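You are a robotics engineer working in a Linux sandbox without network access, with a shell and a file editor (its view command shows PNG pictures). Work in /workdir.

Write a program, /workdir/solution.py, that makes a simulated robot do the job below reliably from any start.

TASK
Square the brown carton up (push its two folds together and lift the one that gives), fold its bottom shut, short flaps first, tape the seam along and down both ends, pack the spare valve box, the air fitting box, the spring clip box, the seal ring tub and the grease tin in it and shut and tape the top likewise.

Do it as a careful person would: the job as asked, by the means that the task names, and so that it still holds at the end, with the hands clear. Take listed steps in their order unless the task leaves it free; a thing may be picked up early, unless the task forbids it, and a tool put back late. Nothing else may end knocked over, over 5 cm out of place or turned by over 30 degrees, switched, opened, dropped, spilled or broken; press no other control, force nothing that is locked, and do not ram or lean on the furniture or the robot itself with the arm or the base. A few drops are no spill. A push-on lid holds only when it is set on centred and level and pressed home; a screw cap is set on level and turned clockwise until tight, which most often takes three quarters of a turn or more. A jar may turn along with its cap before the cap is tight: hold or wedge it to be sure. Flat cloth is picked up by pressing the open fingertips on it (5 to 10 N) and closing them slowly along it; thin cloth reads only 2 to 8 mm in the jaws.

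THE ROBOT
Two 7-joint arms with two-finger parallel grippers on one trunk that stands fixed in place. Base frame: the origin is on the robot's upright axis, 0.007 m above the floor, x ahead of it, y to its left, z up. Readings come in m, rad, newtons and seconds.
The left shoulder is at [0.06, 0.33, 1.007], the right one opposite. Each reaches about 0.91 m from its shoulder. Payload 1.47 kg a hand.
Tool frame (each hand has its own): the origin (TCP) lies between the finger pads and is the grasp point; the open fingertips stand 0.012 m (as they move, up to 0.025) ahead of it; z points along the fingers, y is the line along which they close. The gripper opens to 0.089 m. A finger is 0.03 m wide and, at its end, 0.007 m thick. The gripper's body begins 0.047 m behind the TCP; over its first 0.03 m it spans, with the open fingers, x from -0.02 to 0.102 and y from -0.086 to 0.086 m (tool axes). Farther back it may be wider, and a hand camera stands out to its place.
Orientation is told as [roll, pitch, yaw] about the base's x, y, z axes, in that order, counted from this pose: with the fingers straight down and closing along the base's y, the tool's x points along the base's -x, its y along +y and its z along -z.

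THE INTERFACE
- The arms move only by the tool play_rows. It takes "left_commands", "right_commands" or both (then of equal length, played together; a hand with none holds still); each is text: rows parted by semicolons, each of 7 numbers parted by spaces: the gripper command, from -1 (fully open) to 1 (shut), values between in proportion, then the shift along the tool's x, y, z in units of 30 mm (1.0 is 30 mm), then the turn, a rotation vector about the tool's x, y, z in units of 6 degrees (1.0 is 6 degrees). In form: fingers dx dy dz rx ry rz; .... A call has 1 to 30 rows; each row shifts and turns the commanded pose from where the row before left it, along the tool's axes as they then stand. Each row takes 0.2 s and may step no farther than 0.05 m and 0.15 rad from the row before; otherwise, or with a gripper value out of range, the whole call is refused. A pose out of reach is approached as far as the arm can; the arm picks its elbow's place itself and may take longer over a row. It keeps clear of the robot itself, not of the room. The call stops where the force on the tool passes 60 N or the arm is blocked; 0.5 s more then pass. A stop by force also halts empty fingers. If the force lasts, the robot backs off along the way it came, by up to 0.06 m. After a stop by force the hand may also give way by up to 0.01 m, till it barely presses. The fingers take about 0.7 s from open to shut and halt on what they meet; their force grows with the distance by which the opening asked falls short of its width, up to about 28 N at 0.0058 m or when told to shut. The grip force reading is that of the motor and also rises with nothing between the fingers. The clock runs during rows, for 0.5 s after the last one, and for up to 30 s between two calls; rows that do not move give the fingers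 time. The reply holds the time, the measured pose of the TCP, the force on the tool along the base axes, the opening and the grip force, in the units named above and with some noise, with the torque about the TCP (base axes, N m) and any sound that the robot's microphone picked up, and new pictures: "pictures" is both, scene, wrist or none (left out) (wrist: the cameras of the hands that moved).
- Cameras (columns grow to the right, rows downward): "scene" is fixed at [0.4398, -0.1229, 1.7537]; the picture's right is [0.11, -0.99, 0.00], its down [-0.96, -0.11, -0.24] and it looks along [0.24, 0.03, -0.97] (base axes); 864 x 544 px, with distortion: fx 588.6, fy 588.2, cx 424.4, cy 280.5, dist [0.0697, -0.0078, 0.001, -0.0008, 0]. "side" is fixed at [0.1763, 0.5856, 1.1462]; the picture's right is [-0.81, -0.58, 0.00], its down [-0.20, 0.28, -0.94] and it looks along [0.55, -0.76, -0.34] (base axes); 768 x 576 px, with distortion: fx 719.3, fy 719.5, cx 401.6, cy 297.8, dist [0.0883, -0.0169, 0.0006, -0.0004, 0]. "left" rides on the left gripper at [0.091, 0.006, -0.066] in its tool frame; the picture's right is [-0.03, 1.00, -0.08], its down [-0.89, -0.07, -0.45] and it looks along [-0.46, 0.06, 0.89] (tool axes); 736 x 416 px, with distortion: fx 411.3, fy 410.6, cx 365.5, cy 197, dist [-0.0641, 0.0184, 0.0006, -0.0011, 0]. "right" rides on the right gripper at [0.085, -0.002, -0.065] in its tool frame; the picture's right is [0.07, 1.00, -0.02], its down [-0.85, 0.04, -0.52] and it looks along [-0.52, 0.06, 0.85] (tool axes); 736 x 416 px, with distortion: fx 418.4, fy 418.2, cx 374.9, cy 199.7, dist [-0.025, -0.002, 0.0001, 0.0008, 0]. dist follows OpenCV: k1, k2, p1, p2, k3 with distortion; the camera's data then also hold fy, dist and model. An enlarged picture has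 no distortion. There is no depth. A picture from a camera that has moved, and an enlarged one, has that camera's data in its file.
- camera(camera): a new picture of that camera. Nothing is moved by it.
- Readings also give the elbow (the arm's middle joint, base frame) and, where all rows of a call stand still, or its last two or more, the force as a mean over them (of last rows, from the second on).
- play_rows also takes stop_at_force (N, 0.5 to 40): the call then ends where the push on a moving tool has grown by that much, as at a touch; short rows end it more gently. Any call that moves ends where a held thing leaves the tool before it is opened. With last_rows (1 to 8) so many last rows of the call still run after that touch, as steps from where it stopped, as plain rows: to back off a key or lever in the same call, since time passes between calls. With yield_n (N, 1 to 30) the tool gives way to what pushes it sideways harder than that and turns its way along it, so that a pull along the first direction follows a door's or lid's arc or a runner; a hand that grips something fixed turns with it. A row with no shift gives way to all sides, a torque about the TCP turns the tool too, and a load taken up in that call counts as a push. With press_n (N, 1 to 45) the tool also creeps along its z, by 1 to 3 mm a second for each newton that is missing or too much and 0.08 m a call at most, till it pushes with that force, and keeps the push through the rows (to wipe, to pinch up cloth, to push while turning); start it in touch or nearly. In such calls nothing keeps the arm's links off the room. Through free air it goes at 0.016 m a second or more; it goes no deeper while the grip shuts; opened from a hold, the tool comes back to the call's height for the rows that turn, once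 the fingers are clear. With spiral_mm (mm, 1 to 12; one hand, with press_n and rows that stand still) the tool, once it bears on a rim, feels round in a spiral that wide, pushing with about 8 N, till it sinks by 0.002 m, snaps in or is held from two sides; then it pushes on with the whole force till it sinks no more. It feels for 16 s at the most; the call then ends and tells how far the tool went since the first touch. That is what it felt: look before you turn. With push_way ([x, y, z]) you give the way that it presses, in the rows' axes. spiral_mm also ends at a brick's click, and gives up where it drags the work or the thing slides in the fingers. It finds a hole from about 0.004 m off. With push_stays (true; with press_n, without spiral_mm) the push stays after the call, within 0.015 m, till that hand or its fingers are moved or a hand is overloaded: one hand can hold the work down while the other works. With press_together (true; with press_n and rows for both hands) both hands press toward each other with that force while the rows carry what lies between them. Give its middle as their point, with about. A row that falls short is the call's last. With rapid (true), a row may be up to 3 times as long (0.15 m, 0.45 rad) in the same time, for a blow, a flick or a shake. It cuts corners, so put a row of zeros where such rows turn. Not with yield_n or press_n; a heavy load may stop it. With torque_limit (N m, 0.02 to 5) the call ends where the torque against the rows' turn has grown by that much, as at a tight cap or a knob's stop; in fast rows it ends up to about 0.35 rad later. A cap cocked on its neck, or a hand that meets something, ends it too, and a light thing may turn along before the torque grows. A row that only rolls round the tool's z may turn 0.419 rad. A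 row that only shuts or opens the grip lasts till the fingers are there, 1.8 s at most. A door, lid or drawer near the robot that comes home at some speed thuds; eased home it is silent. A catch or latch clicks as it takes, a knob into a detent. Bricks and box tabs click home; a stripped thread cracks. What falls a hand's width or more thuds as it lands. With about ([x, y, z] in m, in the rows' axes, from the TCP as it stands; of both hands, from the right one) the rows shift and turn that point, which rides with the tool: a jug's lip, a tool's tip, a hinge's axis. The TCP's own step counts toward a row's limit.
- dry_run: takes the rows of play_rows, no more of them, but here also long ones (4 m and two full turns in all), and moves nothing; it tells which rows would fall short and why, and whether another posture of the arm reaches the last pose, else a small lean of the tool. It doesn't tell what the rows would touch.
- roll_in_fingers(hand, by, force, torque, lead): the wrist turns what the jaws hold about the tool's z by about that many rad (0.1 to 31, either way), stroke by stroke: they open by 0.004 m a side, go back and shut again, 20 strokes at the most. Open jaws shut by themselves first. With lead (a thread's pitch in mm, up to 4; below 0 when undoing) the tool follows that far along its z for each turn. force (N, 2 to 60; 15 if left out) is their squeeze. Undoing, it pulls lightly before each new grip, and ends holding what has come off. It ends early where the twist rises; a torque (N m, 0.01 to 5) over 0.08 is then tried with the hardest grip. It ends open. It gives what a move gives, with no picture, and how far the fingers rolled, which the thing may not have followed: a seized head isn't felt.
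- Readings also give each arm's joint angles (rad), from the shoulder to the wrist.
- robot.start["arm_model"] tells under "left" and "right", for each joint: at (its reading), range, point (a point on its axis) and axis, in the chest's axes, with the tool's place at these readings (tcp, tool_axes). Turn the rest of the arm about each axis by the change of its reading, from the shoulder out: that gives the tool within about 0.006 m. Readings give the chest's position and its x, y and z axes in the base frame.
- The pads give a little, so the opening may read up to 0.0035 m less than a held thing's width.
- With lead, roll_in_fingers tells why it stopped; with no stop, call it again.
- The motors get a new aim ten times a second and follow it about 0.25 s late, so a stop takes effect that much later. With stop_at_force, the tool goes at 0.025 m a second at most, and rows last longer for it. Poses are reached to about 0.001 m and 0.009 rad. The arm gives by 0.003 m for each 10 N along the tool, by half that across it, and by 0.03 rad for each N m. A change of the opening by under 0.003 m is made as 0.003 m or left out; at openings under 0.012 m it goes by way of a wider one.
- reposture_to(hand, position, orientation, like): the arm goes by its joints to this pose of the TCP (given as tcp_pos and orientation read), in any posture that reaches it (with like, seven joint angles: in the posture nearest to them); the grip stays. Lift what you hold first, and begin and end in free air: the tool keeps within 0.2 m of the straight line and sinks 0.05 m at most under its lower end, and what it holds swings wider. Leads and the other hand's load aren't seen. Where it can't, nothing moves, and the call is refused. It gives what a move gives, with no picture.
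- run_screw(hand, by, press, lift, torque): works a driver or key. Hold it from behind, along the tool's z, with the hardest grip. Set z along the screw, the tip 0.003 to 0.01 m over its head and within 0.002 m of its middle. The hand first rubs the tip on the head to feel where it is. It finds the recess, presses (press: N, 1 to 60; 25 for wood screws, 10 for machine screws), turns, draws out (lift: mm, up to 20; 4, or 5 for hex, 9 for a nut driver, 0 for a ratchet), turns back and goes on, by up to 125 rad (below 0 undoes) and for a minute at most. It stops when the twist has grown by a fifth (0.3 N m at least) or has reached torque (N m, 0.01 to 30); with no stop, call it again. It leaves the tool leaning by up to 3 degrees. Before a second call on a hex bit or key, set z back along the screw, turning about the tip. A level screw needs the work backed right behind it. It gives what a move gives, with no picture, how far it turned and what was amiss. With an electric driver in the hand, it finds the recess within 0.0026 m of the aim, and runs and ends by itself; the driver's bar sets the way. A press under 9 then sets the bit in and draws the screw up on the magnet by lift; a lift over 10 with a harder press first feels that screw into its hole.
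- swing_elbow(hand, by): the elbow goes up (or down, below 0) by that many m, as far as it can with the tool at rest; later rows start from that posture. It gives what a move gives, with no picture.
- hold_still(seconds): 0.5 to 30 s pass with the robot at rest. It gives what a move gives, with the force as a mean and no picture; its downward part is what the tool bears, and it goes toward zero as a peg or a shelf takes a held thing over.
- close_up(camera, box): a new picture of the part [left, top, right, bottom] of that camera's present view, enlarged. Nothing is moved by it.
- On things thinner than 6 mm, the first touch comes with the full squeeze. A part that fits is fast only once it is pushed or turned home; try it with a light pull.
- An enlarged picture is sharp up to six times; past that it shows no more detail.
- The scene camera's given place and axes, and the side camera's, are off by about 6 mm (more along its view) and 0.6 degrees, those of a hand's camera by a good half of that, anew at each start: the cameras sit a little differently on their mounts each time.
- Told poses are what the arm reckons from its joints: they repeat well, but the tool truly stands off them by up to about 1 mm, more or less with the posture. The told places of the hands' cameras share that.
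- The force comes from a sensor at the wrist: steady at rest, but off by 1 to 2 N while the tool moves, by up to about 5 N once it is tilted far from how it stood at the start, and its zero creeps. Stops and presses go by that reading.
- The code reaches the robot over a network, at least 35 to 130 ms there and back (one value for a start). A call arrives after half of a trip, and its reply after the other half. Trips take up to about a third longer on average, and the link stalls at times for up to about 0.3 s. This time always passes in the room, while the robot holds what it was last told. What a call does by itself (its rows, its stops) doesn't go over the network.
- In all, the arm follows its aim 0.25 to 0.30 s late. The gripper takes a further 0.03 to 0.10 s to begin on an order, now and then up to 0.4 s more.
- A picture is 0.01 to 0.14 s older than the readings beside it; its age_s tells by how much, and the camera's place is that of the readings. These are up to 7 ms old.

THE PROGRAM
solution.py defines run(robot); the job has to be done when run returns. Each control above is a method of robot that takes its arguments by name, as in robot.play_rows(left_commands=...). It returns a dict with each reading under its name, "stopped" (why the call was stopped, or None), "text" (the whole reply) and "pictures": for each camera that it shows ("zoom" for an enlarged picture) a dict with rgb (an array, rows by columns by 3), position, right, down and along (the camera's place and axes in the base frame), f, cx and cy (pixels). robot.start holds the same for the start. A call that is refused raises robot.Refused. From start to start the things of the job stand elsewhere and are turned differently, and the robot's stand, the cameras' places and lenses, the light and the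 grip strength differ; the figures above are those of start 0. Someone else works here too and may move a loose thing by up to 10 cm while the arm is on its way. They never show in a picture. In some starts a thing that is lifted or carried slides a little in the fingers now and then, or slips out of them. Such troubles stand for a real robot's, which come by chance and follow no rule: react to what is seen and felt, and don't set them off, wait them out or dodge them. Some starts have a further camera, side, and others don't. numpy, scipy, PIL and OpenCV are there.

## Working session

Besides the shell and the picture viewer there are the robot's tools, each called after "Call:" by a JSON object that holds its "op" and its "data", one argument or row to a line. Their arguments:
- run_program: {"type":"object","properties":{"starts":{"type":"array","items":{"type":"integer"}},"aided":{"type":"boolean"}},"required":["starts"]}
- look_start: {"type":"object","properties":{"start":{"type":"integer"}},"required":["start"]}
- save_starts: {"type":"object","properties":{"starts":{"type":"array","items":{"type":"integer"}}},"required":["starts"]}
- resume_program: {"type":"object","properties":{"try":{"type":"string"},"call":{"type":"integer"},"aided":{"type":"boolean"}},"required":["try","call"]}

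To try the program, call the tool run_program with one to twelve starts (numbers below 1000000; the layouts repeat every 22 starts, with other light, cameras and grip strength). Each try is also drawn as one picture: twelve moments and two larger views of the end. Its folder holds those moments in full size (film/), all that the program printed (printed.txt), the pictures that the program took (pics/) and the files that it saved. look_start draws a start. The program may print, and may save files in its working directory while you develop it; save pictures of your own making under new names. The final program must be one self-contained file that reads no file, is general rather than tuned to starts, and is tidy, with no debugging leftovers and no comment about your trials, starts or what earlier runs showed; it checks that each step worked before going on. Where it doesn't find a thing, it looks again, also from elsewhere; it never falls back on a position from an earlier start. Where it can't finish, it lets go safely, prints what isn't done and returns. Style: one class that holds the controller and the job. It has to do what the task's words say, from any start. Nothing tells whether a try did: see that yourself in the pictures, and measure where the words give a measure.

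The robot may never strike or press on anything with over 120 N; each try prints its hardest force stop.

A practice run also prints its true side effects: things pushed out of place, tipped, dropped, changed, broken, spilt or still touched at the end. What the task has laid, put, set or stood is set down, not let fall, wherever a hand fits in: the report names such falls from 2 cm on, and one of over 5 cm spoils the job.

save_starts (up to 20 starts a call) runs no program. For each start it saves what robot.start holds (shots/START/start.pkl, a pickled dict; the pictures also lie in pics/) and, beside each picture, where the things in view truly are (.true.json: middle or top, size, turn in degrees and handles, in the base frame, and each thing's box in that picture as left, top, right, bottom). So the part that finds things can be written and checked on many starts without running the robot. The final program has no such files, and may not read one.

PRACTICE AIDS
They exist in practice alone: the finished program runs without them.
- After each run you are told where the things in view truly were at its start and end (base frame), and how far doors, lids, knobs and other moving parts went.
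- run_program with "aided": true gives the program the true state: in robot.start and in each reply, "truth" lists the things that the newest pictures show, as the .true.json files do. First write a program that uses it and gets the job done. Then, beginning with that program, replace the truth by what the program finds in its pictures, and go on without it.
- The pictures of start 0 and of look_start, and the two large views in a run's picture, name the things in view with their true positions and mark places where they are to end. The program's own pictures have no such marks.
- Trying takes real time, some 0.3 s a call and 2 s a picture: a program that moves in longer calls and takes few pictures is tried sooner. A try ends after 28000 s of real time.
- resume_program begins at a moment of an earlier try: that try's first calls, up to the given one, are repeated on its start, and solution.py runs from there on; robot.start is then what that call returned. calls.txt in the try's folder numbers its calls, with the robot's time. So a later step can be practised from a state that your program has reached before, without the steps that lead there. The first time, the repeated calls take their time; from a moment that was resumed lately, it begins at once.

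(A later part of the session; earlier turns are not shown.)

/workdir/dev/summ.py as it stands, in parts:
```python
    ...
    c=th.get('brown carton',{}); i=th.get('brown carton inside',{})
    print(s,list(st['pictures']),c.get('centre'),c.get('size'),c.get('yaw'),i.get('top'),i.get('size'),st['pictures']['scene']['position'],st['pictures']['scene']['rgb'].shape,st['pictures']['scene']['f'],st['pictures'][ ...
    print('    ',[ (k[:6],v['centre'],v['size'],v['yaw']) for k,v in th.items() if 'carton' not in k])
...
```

View /workdir/v/sc0.png

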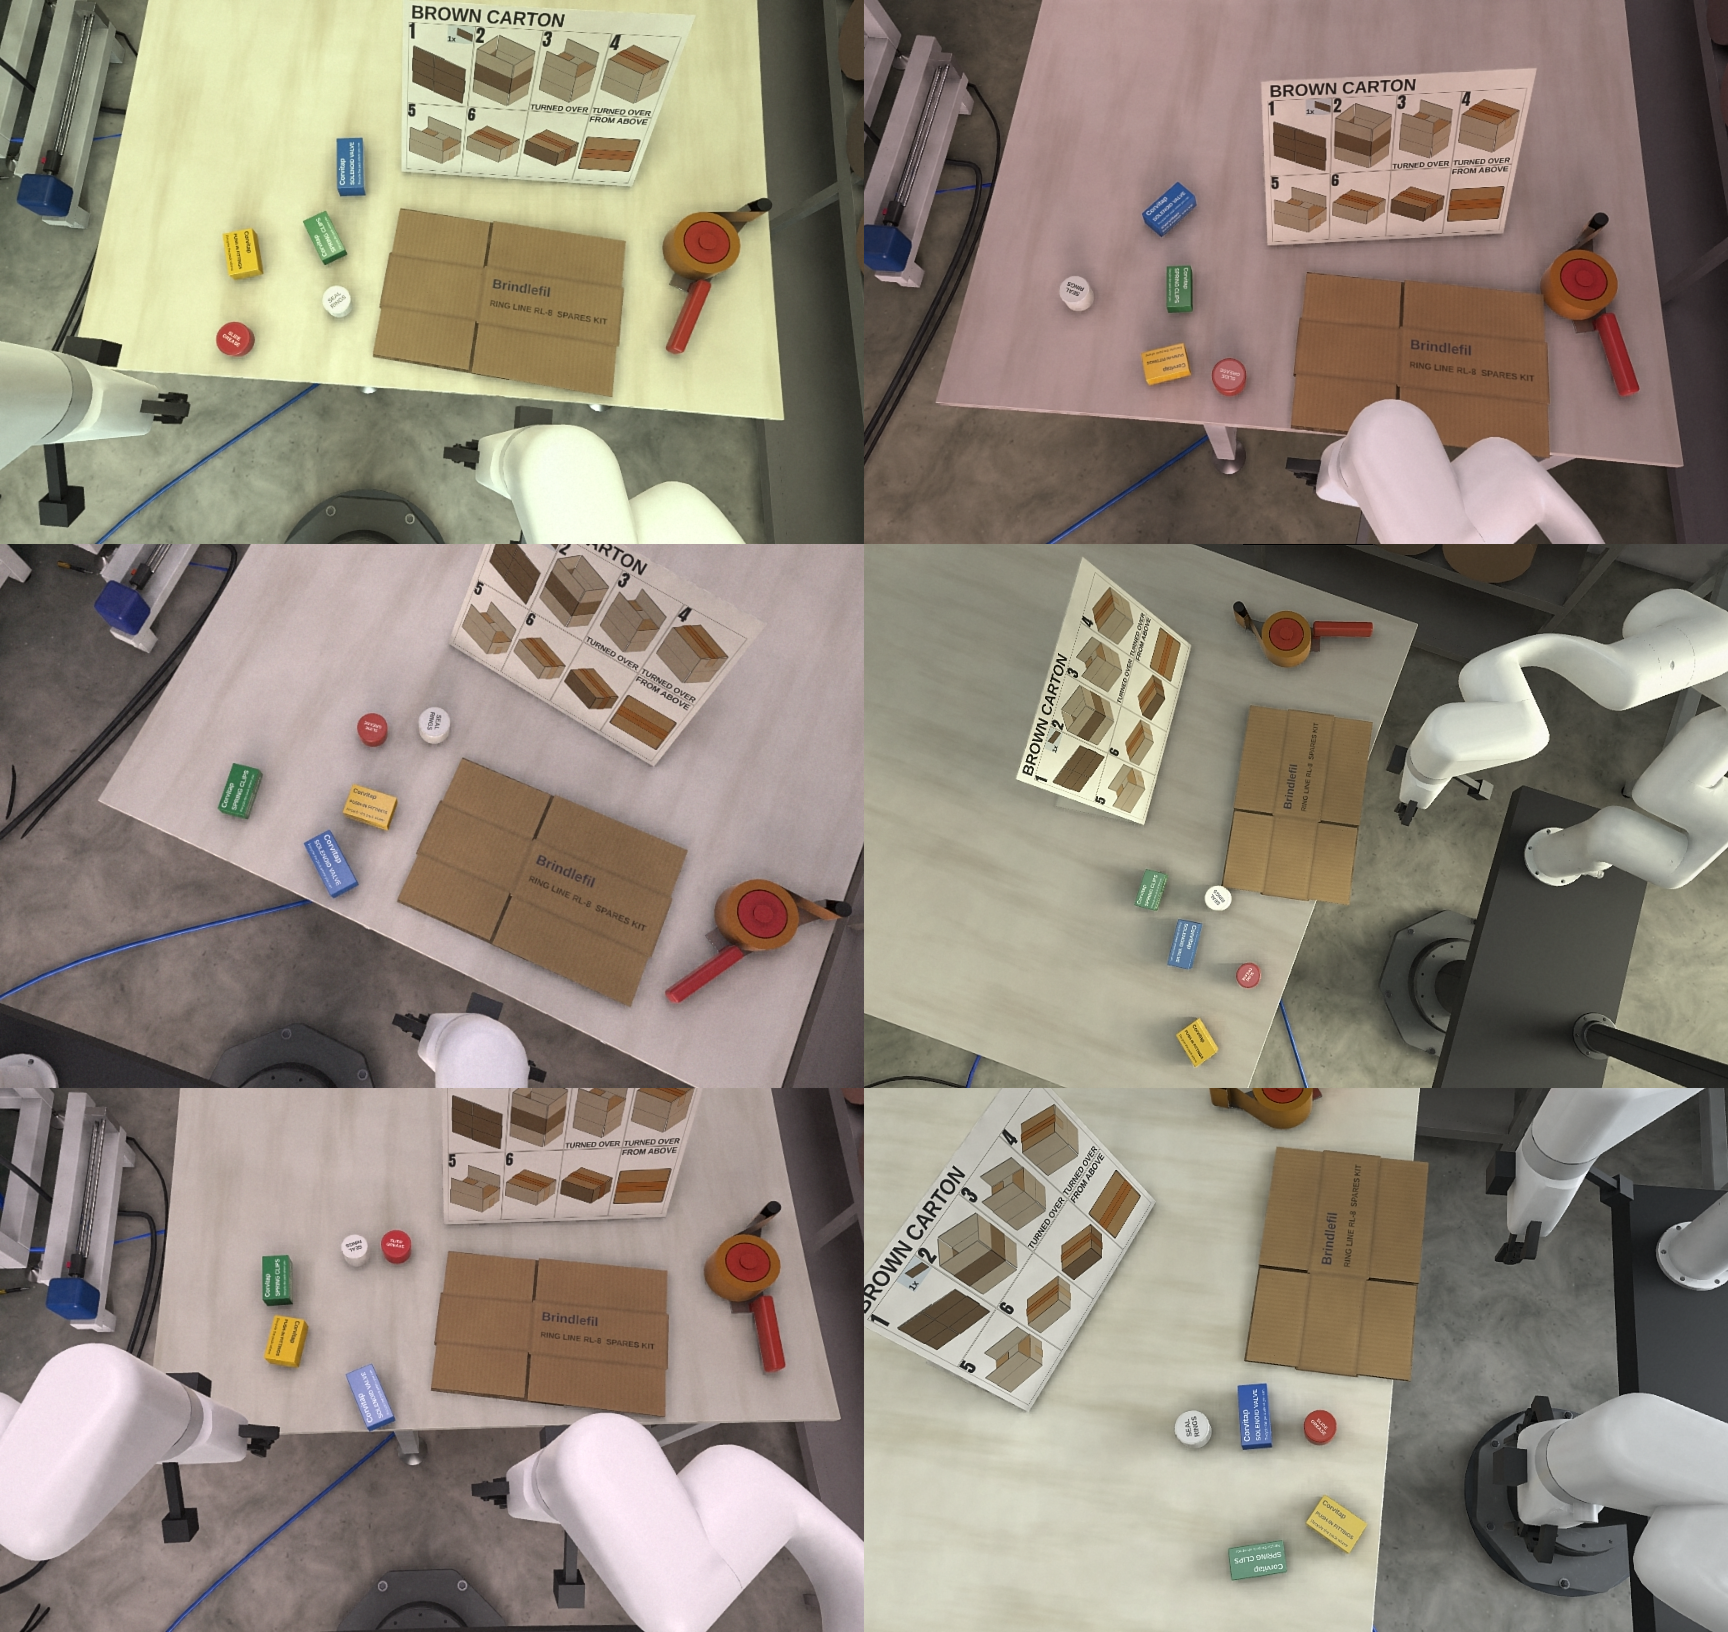

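```bash
cd /workdir && python3 -c "
import importlib.metadata as m
print(sorted((d.metadata['Name'],d.version) for d in m.distributions()))"; which gcc g++ cc; cat > solution.py <<'E'
import numpy as np, cv2
def run(robot):
    r=robot.close_up(camera='scene',box=[390,0,700,195])
    r=robot.close_up(camera='scene',box=[610,185,830,365])
    r=robot.close_up(camera='side',box=[440,190,600,310])
    r=robot.close_up(camera='side',box=[140,100,440,325])
    print(r['text'])
    print(robot.start.get('truth'))
    print([m for m in dir(robot) if not m.startswith('_')])
E
```

```text
[('PyOpenGL', '3.1.10'), ('absl-py', '2.2.2'), ('etils', '1.12.0'), ('fsspec', '2024.12.0'), ('glfw', '2.10.0'), ('importlib_resources', '6.4.4'), ('mujoco', '3.10.0'), ('numpy', '2.3.5'), ('opencv-python-headless', '4.12.0.88'), ('pillow', '12.3.0'), ('scipy', '1.16.1'), ('typing_extensions', '4.15.0'), ('zipp', '3.21.0')]which: no gcc in (/usr/local/sbin:/usr/local/bin:/usr/sbin:/usr/bin:/sbin:/bin)
which: no g++ in (/usr/local/sbin:/usr/local/bin:/usr/sbin:/usr/bin:/sbin:/bin)
which: no cc in (/usr/local/sbin:/usr/local/bin:/usr/sbin:/usr/bin:/sbin:/bin)
```

Call:
{"op": "run_program", "data": {
  "starts": [0],
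  "aided": true
}}

```text
start 0: the program ran to its end; ended at 0 s after 4 calls; force stops 0; side effects: none; picture: runs/003_start0/film.png
truly, at the start (base frame, m): brown carton middle [0.663, -0.14, 0.755], turned -93.0 degrees; spare valve box middle [0.867, 0.066, 0.772], turned 9.0 degrees; brown carton inside top [0.618, -0.138, 0.841], turned -93.0 degrees; air fitting box middle [0.684, 0.23, 0.77], turned -161.0 degrees; spring clip box middle [0.73, 0.094, 0.768], turned 33.0 degrees; seal ring tub middle [0.617, 0.053, 0.773], turned -44.0 degrees; grease tin middle [0.535, 0.214, 0.769], turned -116.0 degrees; brown carton back bottom flap middle [0.56, -0.305, 0.764], turned to 0.0 degrees (shut 90.0, open 0.0); brown carton front bottom flap middle [0.569, -0.135, 0.755], turned to 0.0 degrees (shut 90.0, open 0.0); brown carton right bottom flap middle [0.562, -0.34, 0.758], turned to -0.0 degrees (shut 90.0, open 0.0); brown carton left bottom flap middle [0.575, -0.1, 0.761], turned to 0.0 degrees (shut 90.0, open 0.0); brown carton back wall middle [0.654, -0.31, 0.764], turned to 178.0 degrees (shut 90.0, open 0.0); brown carton left wall middle [0.664, -0.105, 0.761], turned to 2.0 degrees (shut 90.0, open 0.0); brown carton back top flap middle [0.747, -0.315, 0.764], turned to 0.0 degrees (shut 90.0, open 0.0)
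truly, at the end (base frame, m): brown carton middle [0.663, -0.14, 0.755], turned -93.0 degrees; spare valve box middle [0.867, 0.066, 0.772], turned 9.0 degrees; brown carton inside top [0.618, -0.138, 0.841], turned -93.0 degrees; air fitting box middle [0.684, 0.23, 0.77], turned -161.0 degrees; spring clip box middle [0.73, 0.094, 0.768], turned 33.0 degrees; seal ring tub middle [0.617, 0.053, 0.773], turned -44.0 degrees; grease tin middle [0.535, 0.214, 0.769], turned -116.0 degrees; brown carton back bottom flap middle [0.56, -0.305, 0.764], turned to 0.0 degrees (shut 90.0, open 0.0); brown carton front bottom flap middle [0.569, -0.135, 0.755], turned to 0.0 degrees (shut 90.0, open 0.0); brown carton right bottom flap middle [0.562, -0.34, 0.758], turned to -0.0 degrees (shut 90.0, open 0.0); brown carton left bottom flap middle [0.575, -0.1, 0.761], turned to 0.0 degrees (shut 90.0, open 0.0); brown carton back wall middle [0.654, -0.31, 0.764], turned to 178.0 degrees (shut 90.0, open 0.0); brown carton left wall middle [0.664, -0.105, 0.761], turned to 2.0 degrees (shut 90.0, open 0.0); brown carton back top flap middle [0.747, -0.315, 0.764], turned to 0.0 degrees (shut 90.0, open 0.0)
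truly, parts that move: brown carton back bottom flap turns from 90 (shut) to 0 (open) degrees: 0 at the start, 0 to 0 on the way, 0 at the end; brown carton front bottom flap turns from 90 (shut) to 0 (open) degrees: 0 at the start, 0 to 0 on the way, 0 at the end; brown carton right bottom flap turns from 90 (shut) to 0 (open) degrees: -0 at the start, -0 to -0 on the way, -0 at the end; brown carton left bottom flap turns from 90 (shut) to 0 (open) degrees: 0 at the start, 0 to 0 on the way, 0 at the end; brown carton back wall turns from 90 (shut) to 0 (open) degrees: 178 at the start, 178 to 178 on the way, 178 at the end; brown carton left wall turns from 90 (shut) to 0 (open) degrees: 2 at the start, 2 to 2 on the way, 2 at the end; brown carton back top flap turns from 90 (shut) to 0 (open) degrees: 0 at the start, 0 to 0 on the way, 0 at the end
wn carton', 'centre': [0.663, -0.14, 0.755], 'size': [0.24, 0.101, 0.004], 'yaw': -93.0, 'tilt': 0, 'foot_top_z': [0.753, 0.756]}, {'name': 'spare valve box', 'centre': [0.867, 0.066, 0.772], 'size': [0.096, 0.047, 0.039], 'yaw': 9.0, 'tilt': 0, 'foot_top_z': [0.753, 0.791]}, {'name': 'brown carton inside', 'top': [0.618, -0.138, 0.841], 'size': [0.228, 0.158], 'yaw': -93.0}, {'name': 'air fitting box', 'centre': [0.684, 0.23, 0.77], 'size': [0.076, 0.051, 0.035], 'yaw': -161.0, 'tilt': 0, 'foot_top_z': [0.753, 0.787]}, {'name': 'spring clip box', 'centre': [0.73, 0.094, 0.768], 'size': [0.081, 0.045, 0.03], 'yaw': 33.0, 'tilt': 0, 'foot_top_z': [0.753, 0.783]}, {'name': 'seal ring tub', 'centre': [0.617, 0.053, 0.773], 'size': [0.048, 0.048, 0.041], 'yaw': -44.0, 'tilt': 0, 'foot_top_z': [0.753, 0.794]}, {'name': 'grease tin', 'centre': [0.535, 0.214, 0.769], 'size': [0.056, 0.056, 0.032], 'yaw': -116.0, 'tilt': 0, 'foot_top_z':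 [0.753, 0.785]}, {'name': 'brown carton back bottom flap', 'centre': [0.56, -0.305, 0.764], 'handles': [[0.523, -0.342, 0.764]], 'moves': 'turns', 'axis': [-0.05, -1.0, 0.0], 'pivot': [0.603, -0.307, 0.764], 'now': 0.0, 'shut_open': [90.0, 0.0]}, {'name': 'brown carton front bottom flap', 'centre': [0.569, -0.135, 0.755], 'handles': [[0.536, -0.094, 0.755]], 'moves': 'turns', 'axis': [0.05, 1.0, 0.0], 'pivot': [0.612, -0.138, 0.755], 'now': 0.0, 'shut_open': [90.0, 0.0]}, {'name': 'brown carton right bottom flap', 'centre': [0.562, -0.34, 0.758], 'handles': [[0.529, -0.311, 0.757]], 'moves': 'turns', 'axis': [0.05, 1.0, -0.03], 'pivot': [0.605, -0.342, 0.758], 'now': -0.0, 'shut_open': [90.0, 0.0]}, {'name': 'brown carton left bottom flap', 'centre': [0.575, -0.1, 0.761], 'handles': [[0.538, -0.126, 0.762]], 'moves': 'turns', 'axis': [-0.05, -1.0, 0.03], 'pivot': [0.618, -0.103, 0.761], 'now': 0.0, 'shut_open': [90.0, 0.0]}, {'name': 'brown carton back wall', 'centre': [0.654, -0.31, 0.764], 'moves': 'turns', 'axis': [-1.0, 0.05, 0.0], 'pivot': [0.647, -0.43, 0.762], 'now': 178.0, 'shut_open': [90.0, 0.0]}, {'name': 'brown carton left wall', 'centre': [0.664, -0.105, 0.761], 'moves': 'turns', 'axis': [-1.0, 0.05, 0.0], 'pivot': [0.66, -0.19, 0.763], 'now': 2.0, 'shut_open': [90.0, 0.0]}, {'name': 'brown carton back top flap', 'centre': [0.747, -0.315, 0.764], 'handles': [[0.782, -0.317, 0.764]], 'moves': 'turns', 'axis': [0.05, 1.0, 0.0], 'pivot': [0.704, -0.313, 0.764], 'now': 0.0, 'shut_open': [90.0, 0.0]}]
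['Refused', 'start']
```

View /workdir/v/sc6.png

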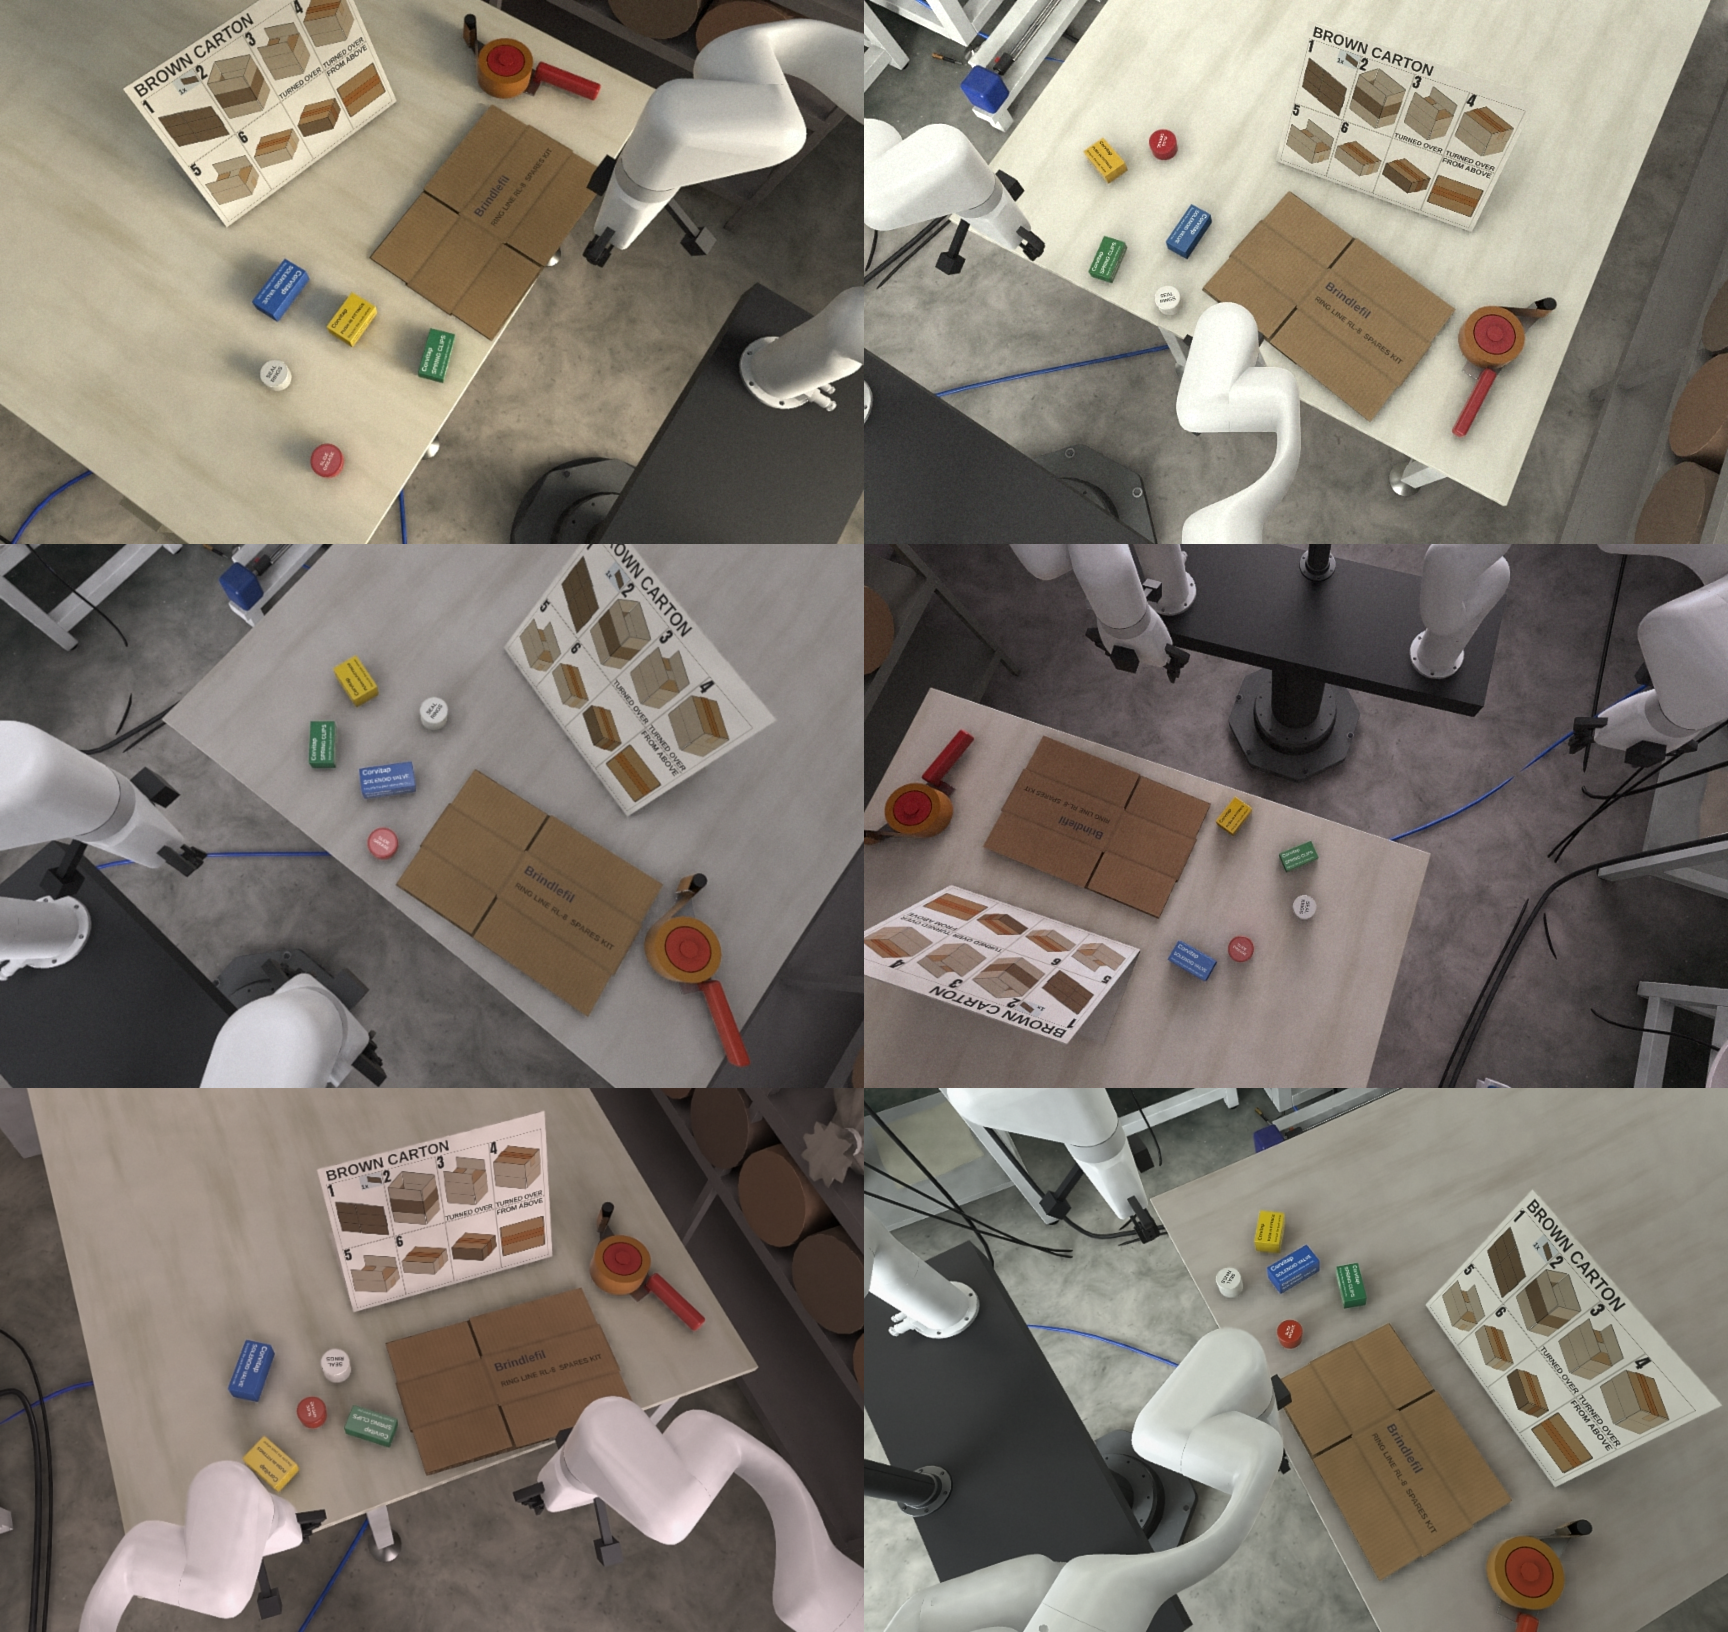

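```bash
cd /workdir && ls -R runs/003_start0 | head -50; cat runs/003_start0/calls.txt; python3 -c "
import cv2,glob,numpy as np
fs=sorted(glob.glob('runs/003_start0/pics/*zoom*.png'))
print([cv2.imread(f).shape for f in fs])"
```

```text
runs/003_start0:
calls.txt
film
film.png
pics
printed.txt
solution.py

runs/003_start0/film:
00_0s.png
01_0s.png
02_0s.png
03_0s.png
04_0s.png
05_0s.png
06_0s.png
07_0s.png
08_0s.png
09_0s.png
10_0s.png
11_0s.png

runs/003_start0/pics:
000_left.json
000_left.png
000_right.json
000_right.png
000_scene.json
000_scene.png
000_side.json
000_side.png
001_zoom.json
001_zoom.png
002_zoom.json
002_zoom.png
003_zoom.json
003_zoom.png
004_zoom.json
004_zoom.png
1 0.1 s close_up
2 0.2 s close_up
3 0.3 s close_up
4 0.4 s close_up
[(544, 864, 3), (544, 864, 3), (576, 768, 3), (576, 768, 3)]
```

```bash
cd /workdir && cat > dev/mont.py <<'E'
import sys,cv2,numpy as np
# usage: mont.py out cols width files...
out,cols,w=sys.argv[1],int(sys.argv[2]),int(sys.argv[3])
ims=[]
for f in sys.argv[4:]:
    i=cv2.imread(f); i=cv2.resize(i,(w,int(i.shape[0]*w/i.shape[1])),interpolation=cv2.INTER_AREA)
    cv2.putText(i,f.split('/')[-1][:-4],(4,14),0,0.45,(0,0,0),3);cv2.putText(i,f.split('/')[-1][:-4],(4,14),0,0.45,(0,255,255),1)
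    ims.append(i)
rows=[]
for k in range(0,len(ims),cols):
    g=ims[k:k+cols];h=max(i.shape[0] for i in g)
    g=[np.pad(i,((0,h-i.shape[0]),(0,0),(0,0))) for i in g]
    while len(g)<cols:g.append(g[0]*0)
    rows.append(np.hstack(g))
cv2.imwrite(out,np.vstack(rows))
E
python3 dev/mont.py v/a.png 2 800 runs/003_start0/pics/00[1-4]_zoom.png; cat runs/003_start0/pics/002_zoom.json
```

```text
{"position": [0.4398, -0.1229, 1.7537], "right": [0.1149, -0.9934, 0.0], "down": [-0.9637, -0.1115, -0.2427], "along": [0.2411, 0.0279, -0.9701], "f": 1791.3, "cx": -448.5, "cy": 288.7, "age_s": 0.099}
```

View /workdir/v/a.png

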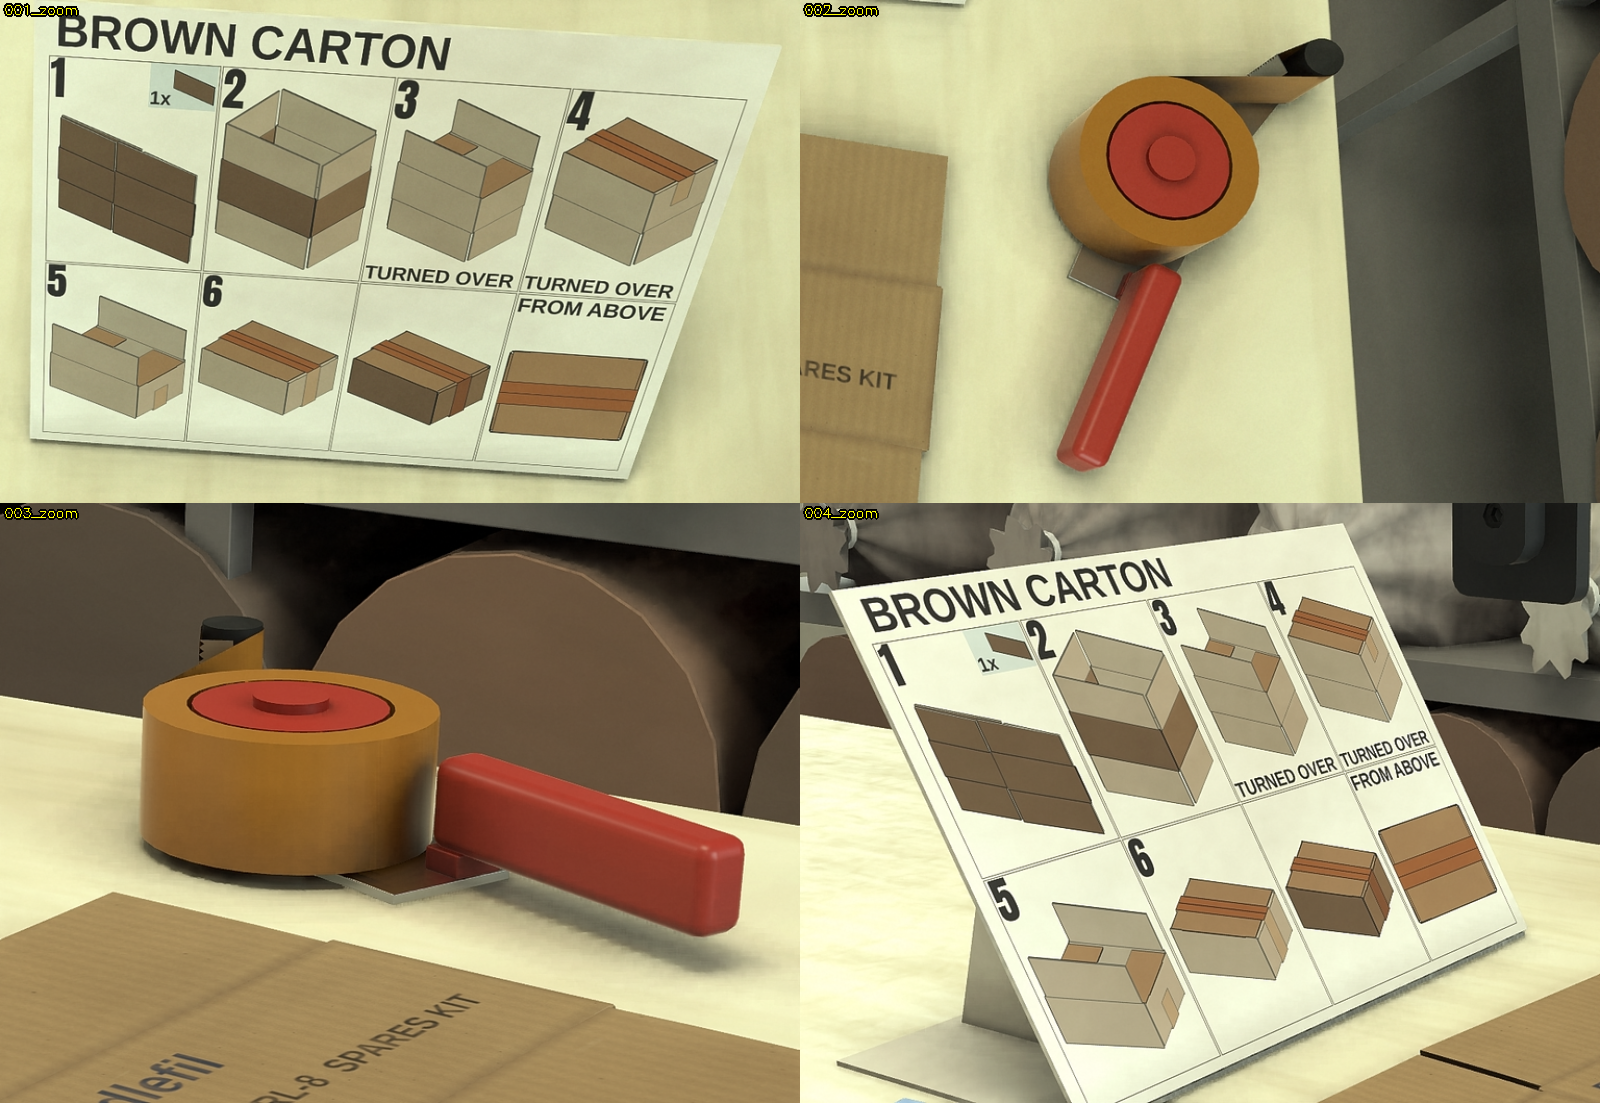

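View /workdir/runs/003_start0/film.png

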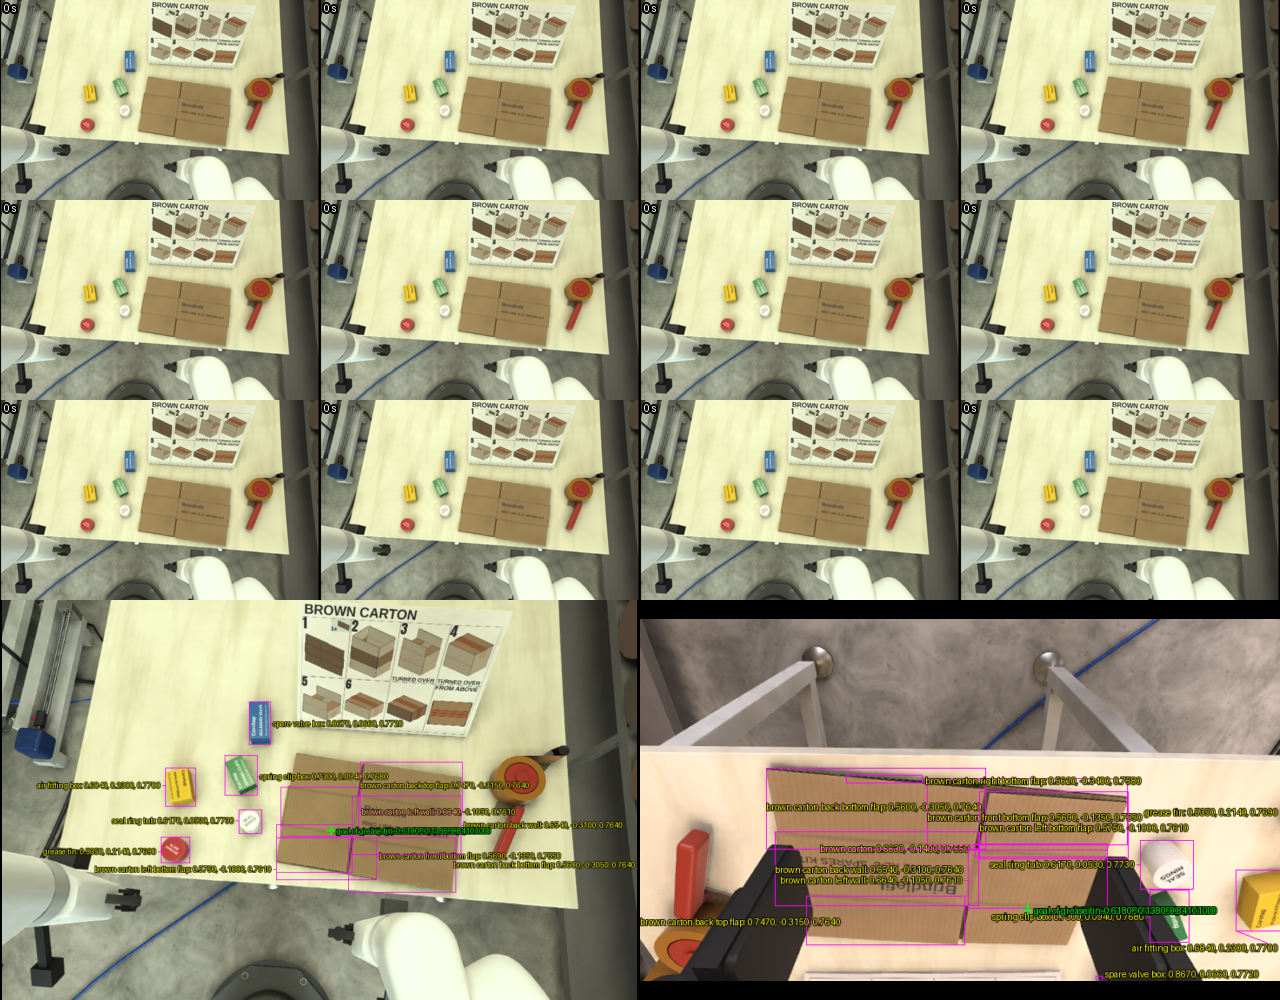

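```bash
cd /workdir
cat > dev/base.py <<'E'
import numpy as np, cv2
from scipy.spatial.transform import Rotation as Rot
DOWN=np.diag([-1.,1.,-1.])
X,Y,Z=np.eye(3)
np.set_printoptions(precision=4,suppress=True,linewidth=200)
def unit(v):
    v=np.asarray(v,float); return v/np.linalg.norm(v)
def rot(axis,deg):
    return Rot.from_rotvec(unit(axis)*np.radians(deg)).as_matrix()
def frame(z,x=None,y=None):
    z=unit(z)
    if x is not None:
        x=unit(np.asarray(x,float)-z*np.dot(x,z)); y=np.cross(z,x)
    else:
        y=unit(np.asarray(y,float)-z*np.dot(y,z)); x=np.cross(y,z)
    return np.column_stack([x,y,z])
def ray(pic,uv):
    uv=np.asarray(uv,float)
    K=np.array([[pic['f'],0,pic['cx']],[0,pic.get('fy',pic['f']),pic['cy']],[0,0,1]])
    n=cv2.undistortPoints(uv.reshape(-1,1,2),K,np.asarray(pic.get('dist',np.zeros(5)),float)).reshape(-1,2)
    d=n[:,:1]*np.asarray(pic['right'])+n[:,1:]*np.asarray(pic['down'])+np.asarray(pic['along'])
    return d.reshape(uv.shape[:-1]+(3,))
def on_plane(pic,uv,z):
    d=ray(pic,uv); c=np.asarray(pic['position'])
    return c+d*((z-c[2])/d[...,2:])
def project(pic,P):
    P=np.asarray(P,float)
    q=(P-np.asarray(pic['position']))@np.array([pic['right'],pic['down'],pic['along']]).T
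    x,y=q[...,0]/q[...,2],q[...,1]/q[...,2]
    k1,k2,p1,p2,k3=pic.get('dist',np.zeros(5))
    r2=x*x+y*y; s=1+r2*(k1+r2*(k2+r2*k3))
    xd=x*s+2*p1*x*y+p2*(r2+2*x*x); yd=y*s+p1*(r2+2*y*y)+2*p2*x*y
    return np.stack([pic['f']*xd+pic['cx'],pic.get('fy',pic['f'])*yd+pic['cy']],-1)
class Base:
    def __init__(s,robot):
        s.robot=robot; s.r=robot.start
        s.grip={h:(1. if s.r[h+'_finger_force']>5 else float(np.clip(1-2*s.r[h+'_opening']/0.0888,-1,1))) for h in ('left','right')}
        s.aim={h:s.pose(h) for h in ('left','right')}
        s.n=0
    def pose(s,h):
        return np.array(s.r[h+'_tcp_pos']),Rot.from_euler('xyz',s.r[h+'_orientation']).as_matrix()@DOWN
    def call(s,name,**k):
        r=getattr(s.robot,name)(**k); s.n+=1
        if 'left_tcp_pos' in r: s.r=r
        return r
    def pic(s,c):
        return s.call('camera',camera=c)['pictures'][c]
    def zoom(s,c,P,rad):
        p=s.cams[c] if c in ('scene','side') else s.pic(c)
        uv=project(p,P); r=rad*p['f']/np.dot(np.asarray(P)-p['position'],p['along'])
        H,W=p['rgb'].shape[:2]
        return s.call('close_up',camera=c,box=[int(max(0,uv[0]-r*W/H)),int(max(0,uv[1]-r)),int(min(W,uv[0]+r*W/H)),int(min(H,uv[1]+r))])['pictures']['zoom']
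    def say(s,tag='',hands=('left','right')):
        for h in hands:
            print(f"[{s.n}] {s.r['clock']:.1f} {tag} {h[0]} p",np.array(s.r[h+'_tcp_pos']),'err',np.round((s.pose(h)[0]-s.aim[h][0])*1e3,1),'%.1f'%np.degrees(Rot.from_matrix(s.pose(h)[1].T@s.aim[h][1]).magnitude()),'F',np.array(s.r[h+'_wrist_force']),'M',np.array(s.r[h+'_moment']),'o',s.r[h+'_opening'],s.r['stopped'] or '')
    def truth(s,key='carton'):
        return {t['name'].replace('brown carton ',''):t for t in s.r.get('truth',[]) if key in t['name']}
    def state(s,tag=''):
        t=s.truth()
        print('   T',tag,{k.replace(' flap','').replace(' bottom','B').replace(' top','T'):(v['now'] if 'now' in v else (v.get('centre',v.get('top')),v.get('yaw'),v.get('tilt'))) for k,v in t.items()})
    def move(s,left=None,right=None,v=0.15,w=35,gl=None,gr=None,**kw):
        """left/right: a pose or a list of poses (equal length if both)."""
        way={h:([q] if isinstance(q,tuple) else q) for h,q in (('left',left),('right',right)) if q is not None}
        for h,g in (('left',gl),('right',gr)):
            if g is not None: s.grip[h]=float(np.clip(1-2*g/0.0888,-1,1))
        cur={h:s.aim[h] for h in way}; steps={h:[] for h in way}
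        for i in range(max(map(len,way.values()))):
            tg={h:way[h][min(i,len(way[h])-1)] for h in way}
            tg={h:(np.asarray(tg[h][0],float),cur[h][1] if tg[h][1] is None else tg[h][1]) for h in way}
            rv={h:Rot.from_matrix(cur[h][1].T@tg[h][1]).as_rotvec() for h in way}
            n=max(1,*[int(np.ceil(max(np.linalg.norm(tg[h][0]-cur[h][0])/(v*.2),np.linalg.norm(rv[h])/np.radians(w*.2))-1e-6)) for h in way])
            for h in way:
                for k in range(1,n+1):
                    steps[h].append((cur[h][0]+(tg[h][0]-cur[h][0])*k/n,cur[h][1]@Rot.from_rotvec(rv[h]*k/n).as_matrix()))
            cur=tg
        N=len(next(iter(steps.values())))
        for a in range(0,N,30):
            cmd={}
            for h in way:
                p,R=s.aim[h]; rows=[]
                for q,Q in steps[h][a:a+30]:
                    rows.append(' '.join('%.5f'%x for x in [s.grip[h],*(R.T@(q-p)/.03),*(Rot.from_matrix(R.T@Q).as_rotvec()/np.radians(6))]))
                    p,R=q,Q
                s.aim[h]=(p,R); cmd[h+'_commands']=';'.join(rows)
            r=s.call('play_rows',**cmd,**kw)
            if r['stopped']:
                for h in way: s.aim[h]=s.pose(h)
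                return r['stopped']
    def fingers(s,gl=None,gr=None):
        s.move(left=None if gl is None else s.aim['left'],right=None if gr is None else s.aim['right'],gl=gl,gr=gr)
    def repose(s,h,p,R,like=None):
        k={} if like is None else dict(like=[float(x) for x in like])
        r=s.call('reposture_to',hand=h,position=[float(x) for x in p],orientation=[float(x) for x in Rot.from_matrix(R@DOWN).as_euler('xyz')],**k)
        s.aim[h]=s.pose(h); return r
E
cat > dev/mk.sh <<'E'
#!/bin/bash
cd /workdir; cat dev/base.py "$@" > solution.py
E
chmod +x dev/mk.sh
cat > dev/e1.py <<'E'
def run(robot):
    s=Base(robot); s.cams=robot.start['pictures']
    sc=s.cams['scene']
    roll=on_plane(sc,(707,241),0.81); tip=on_plane(sc,(765,204),0.81); print(roll,tip)
    pc=s.cams['right']; p,R=s.pose('right')
    cp=R.T@(pc['position']-p); CR=R.T@np.array([pc['right'],pc['down'],pc['along']]).T
    def view(T,R,dist):
        al=R@CR[:,2]
        return (T-al*dist-R@cp,R)
    mid=(roll+tip)/2
    Rv=rot(Y,31)@DOWN
    s.move(right=view(roll+[-.03,0,0],Rv,0.32)); s.say('',['right']); print(s.r['text']); s.pic('right'); s.pic('side')
    s.move(right=view(tip,Rv,0.2)); s.say('',['right']); s.zoom('right',tip,0.04)
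    T=tip-[0,0,.025]
    for yaw,pit in ((0,-10),(-60,-10),(-120,-10),(-60,0),(50,-10),(100,-10)):
        s.move(right=view(T,rot(Z,yaw)@rot(Y,pit)@DOWN,0.26)); s.say('',['right']); s.zoom('right',T,0.05)
        print(s.r['right_joint angles'])
E
dev/mk.sh dev/e1.py
```

```text
(no output)
```

Call:
{"op": "run_program", "data": {
  "starts": [0],
  "aided": true
}}

```text
start 0: the program ran to its end; ended at 20 s after 24 calls; force stops 0; side effects: none; picture: runs/004_start0/film.png
truly, at the start (base frame, m): brown carton middle [0.663, -0.14, 0.755], turned -93.0 degrees; spare valve box middle [0.867, 0.066, 0.772], turned 9.0 degrees; brown carton inside top [0.618, -0.138, 0.841], turned -93.0 degrees; air fitting box middle [0.684, 0.23, 0.77], turned -161.0 degrees; spring clip box middle [0.73, 0.094, 0.768], turned 33.0 degrees; seal ring tub middle [0.617, 0.053, 0.773], turned -44.0 degrees; grease tin middle [0.535, 0.214, 0.769], turned -116.0 degrees; brown carton back bottom flap middle [0.56, -0.305, 0.764], turned to 0.0 degrees (shut 90.0, open 0.0); brown carton front bottom flap middle [0.569, -0.135, 0.755], turned to 0.0 degrees (shut 90.0, open 0.0); brown carton right bottom flap middle [0.562, -0.34, 0.758], turned to -0.0 degrees (shut 90.0, open 0.0); brown carton left bottom flap middle [0.575, -0.1, 0.761], turned to 0.0 degrees (shut 90.0, open 0.0); brown carton back wall middle [0.654, -0.31, 0.764], turned to 178.0 degrees (shut 90.0, open 0.0); brown carton left wall middle [0.664, -0.105, 0.761], turned to 2.0 degrees (shut 90.0, open 0.0); brown carton back top flap middle [0.747, -0.315, 0.764], turned to 0.0 degrees (shut 90.0, open 0.0)
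truly, at the end (base frame, m): brown carton middle [0.663, -0.14, 0.755], turned -93.0 degrees; spare valve box middle [0.867, 0.066, 0.772], turned 9.0 degrees; brown carton inside top [0.618, -0.138, 0.841], turned -93.0 degrees; air fitting box middle [0.684, 0.23, 0.77], turned -161.0 degrees; spring clip box middle [0.73, 0.094, 0.768], turned 33.0 degrees; seal ring tub middle [0.617, 0.053, 0.773], turned -44.0 degrees; grease tin middle [0.535, 0.214, 0.769], turned -116.0 degrees; brown carton right bottom flap middle [0.562, -0.34, 0.758], turned to -0.0 degrees (shut 90.0, open 0.0); brown carton back bottom flap middle [0.56, -0.305, 0.764], turned to 0.0 degrees (shut 90.0, open 0.0); brown carton right wall middle [0.652, -0.345, 0.758], turned to 2.0 degrees (shut 90.0, open 0.0); brown carton back wall middle [0.654, -0.31, 0.764], turned to 178.0 degrees (shut 90.0, open 0.0); red tape gun middle [0.744, -0.55, 0.782], turned -21.0 degrees; brown carton right top flap middle [0.742, -0.35, 0.758], turned to -0.0 degrees (shut 90.0, open 0.0); brown carton back top flap middle [0.747, -0.315, 0.764], turned to 0.0 degrees (shut 90.0, open 0.0); brown carton front bottom flap middle [0.569, -0.135, 0.755], turned to 0.0 degrees (shut 90.0, open 0.0)
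truly, parts that move: brown carton back bottom flap turns from 90 (shut) to 0 (open) degrees: 0 at the start, 0 to 0 on the way, 0 at the end; brown carton front bottom flap turns from 90 (shut) to 0 (open) degrees: 0 at the start, 0 to 0 on the way, 0 at the end; brown carton right bottom flap turns from 90 (shut) to 0 (open) degrees: -0 at the start, -0 to -0 on the way, -0 at the end; brown carton left bottom flap turns from 90 (shut) to 0 (open) degrees: 0 at the start, 0 to 0 on the way, 0 at the end; brown carton back wall turns from 90 (shut) to 0 (open) degrees: 178 at the start, 178 to 178 on the way, 178 at the end; brown carton left wall turns from 90 (shut) to 0 (open) degrees: 2 at the start, 2 to 2 on the way, 2 at the end; brown carton back top flap turns from 90 (shut) to 0 (open) degrees: 0 at the start, 0 to 0 on the way, 0 at the end; brown carton front top flap turns from 90 (shut) to 0 (open) degrees: 0 at the start, 0 to 0 on the way, 0 at the end
[ 0.7954 -0.5532  0.81  ] [ 0.8711 -0.6463  0.81  ]
[1] 3.5  r p [ 0.6308 -0.4209  1.0336] err [-173.   148.5    2.8] 13.4 F [-0.1  0.   0.7] M [-0.02 -0.06  0.02] o 0.0888 
clock: 3.5
left_tcp_pos: [0.4181, 0.198, 1.1021]
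left_orientation: [0.0, 0.0, 0.0]
left_wrist_force: [-0.1, -0.2, 0.2]
left_moment: [0.01, -0.01, 0.01]
left_opening: 0.0888
left_finger_force: 0.0
left_joint angles: [1.44, -0.529, -0.805, 1.96, -0.372, 1.566, -2.429]
left_elbow: [0.082, 0.45, 1.2778]
right_tcp_pos: [0.6308, -0.4209, 1.0336]
right_orientation: [0.002, 0.307, 0.005]
right_wrist_force: [-0.1, 0.0, 0.7]
right_moment: [-0.02, -0.06, 0.02]
right_opening: 0.0888
right_finger_force: 0.1
right_joint angles: [2.733, -0.981, -2.08, 0.532, -0.829, 2.155, -3.067]
right_elbow: [0.3151, -0.3899, 1.149]
right hand out of reach, approached as far as the arm can: row 11 (row 11: joint 7 at its end (1 is at the shoulder); short by 0.023 m and 0.017 rad)
right joints allow a turn about the tool's z of: [6.283, 0.0]
chest position: [-0.0002, 0.0, 1.0069]
chest axes: [[1.0, 0.0, 0.0], [0.0, 1.0, 0.0], [0.0, 0.0, 1.0]]
[4] 4.9  r p [ 0.6351 -0.4249  1.0291] err [-274.9  231.   118.1] 13.6 F [-0.3  0.2  0.4] M [-0.04 -0.07  0.03] o 0.0888 
[7] 7.2  r p [ 0.5183 -0.4284  1.0219] err [-276.4  230.8   90.1] 13.8 F [ 0.5 -0.1 -1.2] M [0.05 0.   0.  ] o 0.0888 
[1.363, -1.236, -1.066, 2.238, -1.225, 1.382, -2.545]
[10] 9.9  r p [ 0.5449 -0.3552  1.0282] err [-276.9  231.4   96.4] 13.5 F [ 0.2  0.3 -0.5] M [-0.02  0.01 -0.01] o 0.0888 
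[1.564, -0.864, -1.141, 2.107, -1.089, 1.358, -1.367]
[13] 12.5  r p [ 0.6187 -0.3426  1.0462] err [-279.5  231.1  114.4] 13.7 F [-0.2  0.  -0.6] M [ 0.   -0.04  0.01] o 0.0888 
[2.053, -0.625, -1.616, 1.62, -0.831, 1.442, -0.532]
[16] 15.2  r p [ 0.5544 -0.379   1.0418] err [-280.7  230.7   99. ] 13.8 F [ 0.3 -0.3 -0.3] M [0.06 0.04 0.01] o 0.0888 
[1.599, -0.923, -1.194, 1.958, -0.967, 1.412, -1.527]
[19] 18.8  r p [ 0.5543 -0.4607  1.0329] err [-277.6  252.5  101.1] 25.6 F [ 0.1  0.1 -0.8] M [ 0.03 -0.03 -0.01] o 0.0888 
[1.74, -1.637, -0.902, 1.969, -1.48, 1.868, -3.061]
[22] 20.0  r p [ 0.5547 -0.4611  1.0321] err [-342.4  258.2  100.3] 73.7 F [ 0.5  0.3 -0.9] M [-0.01  0.03 -0.02] o 0.0888 
[1.855, -1.77, -0.785, 1.967, -1.599, 2.026, -3.061]
```

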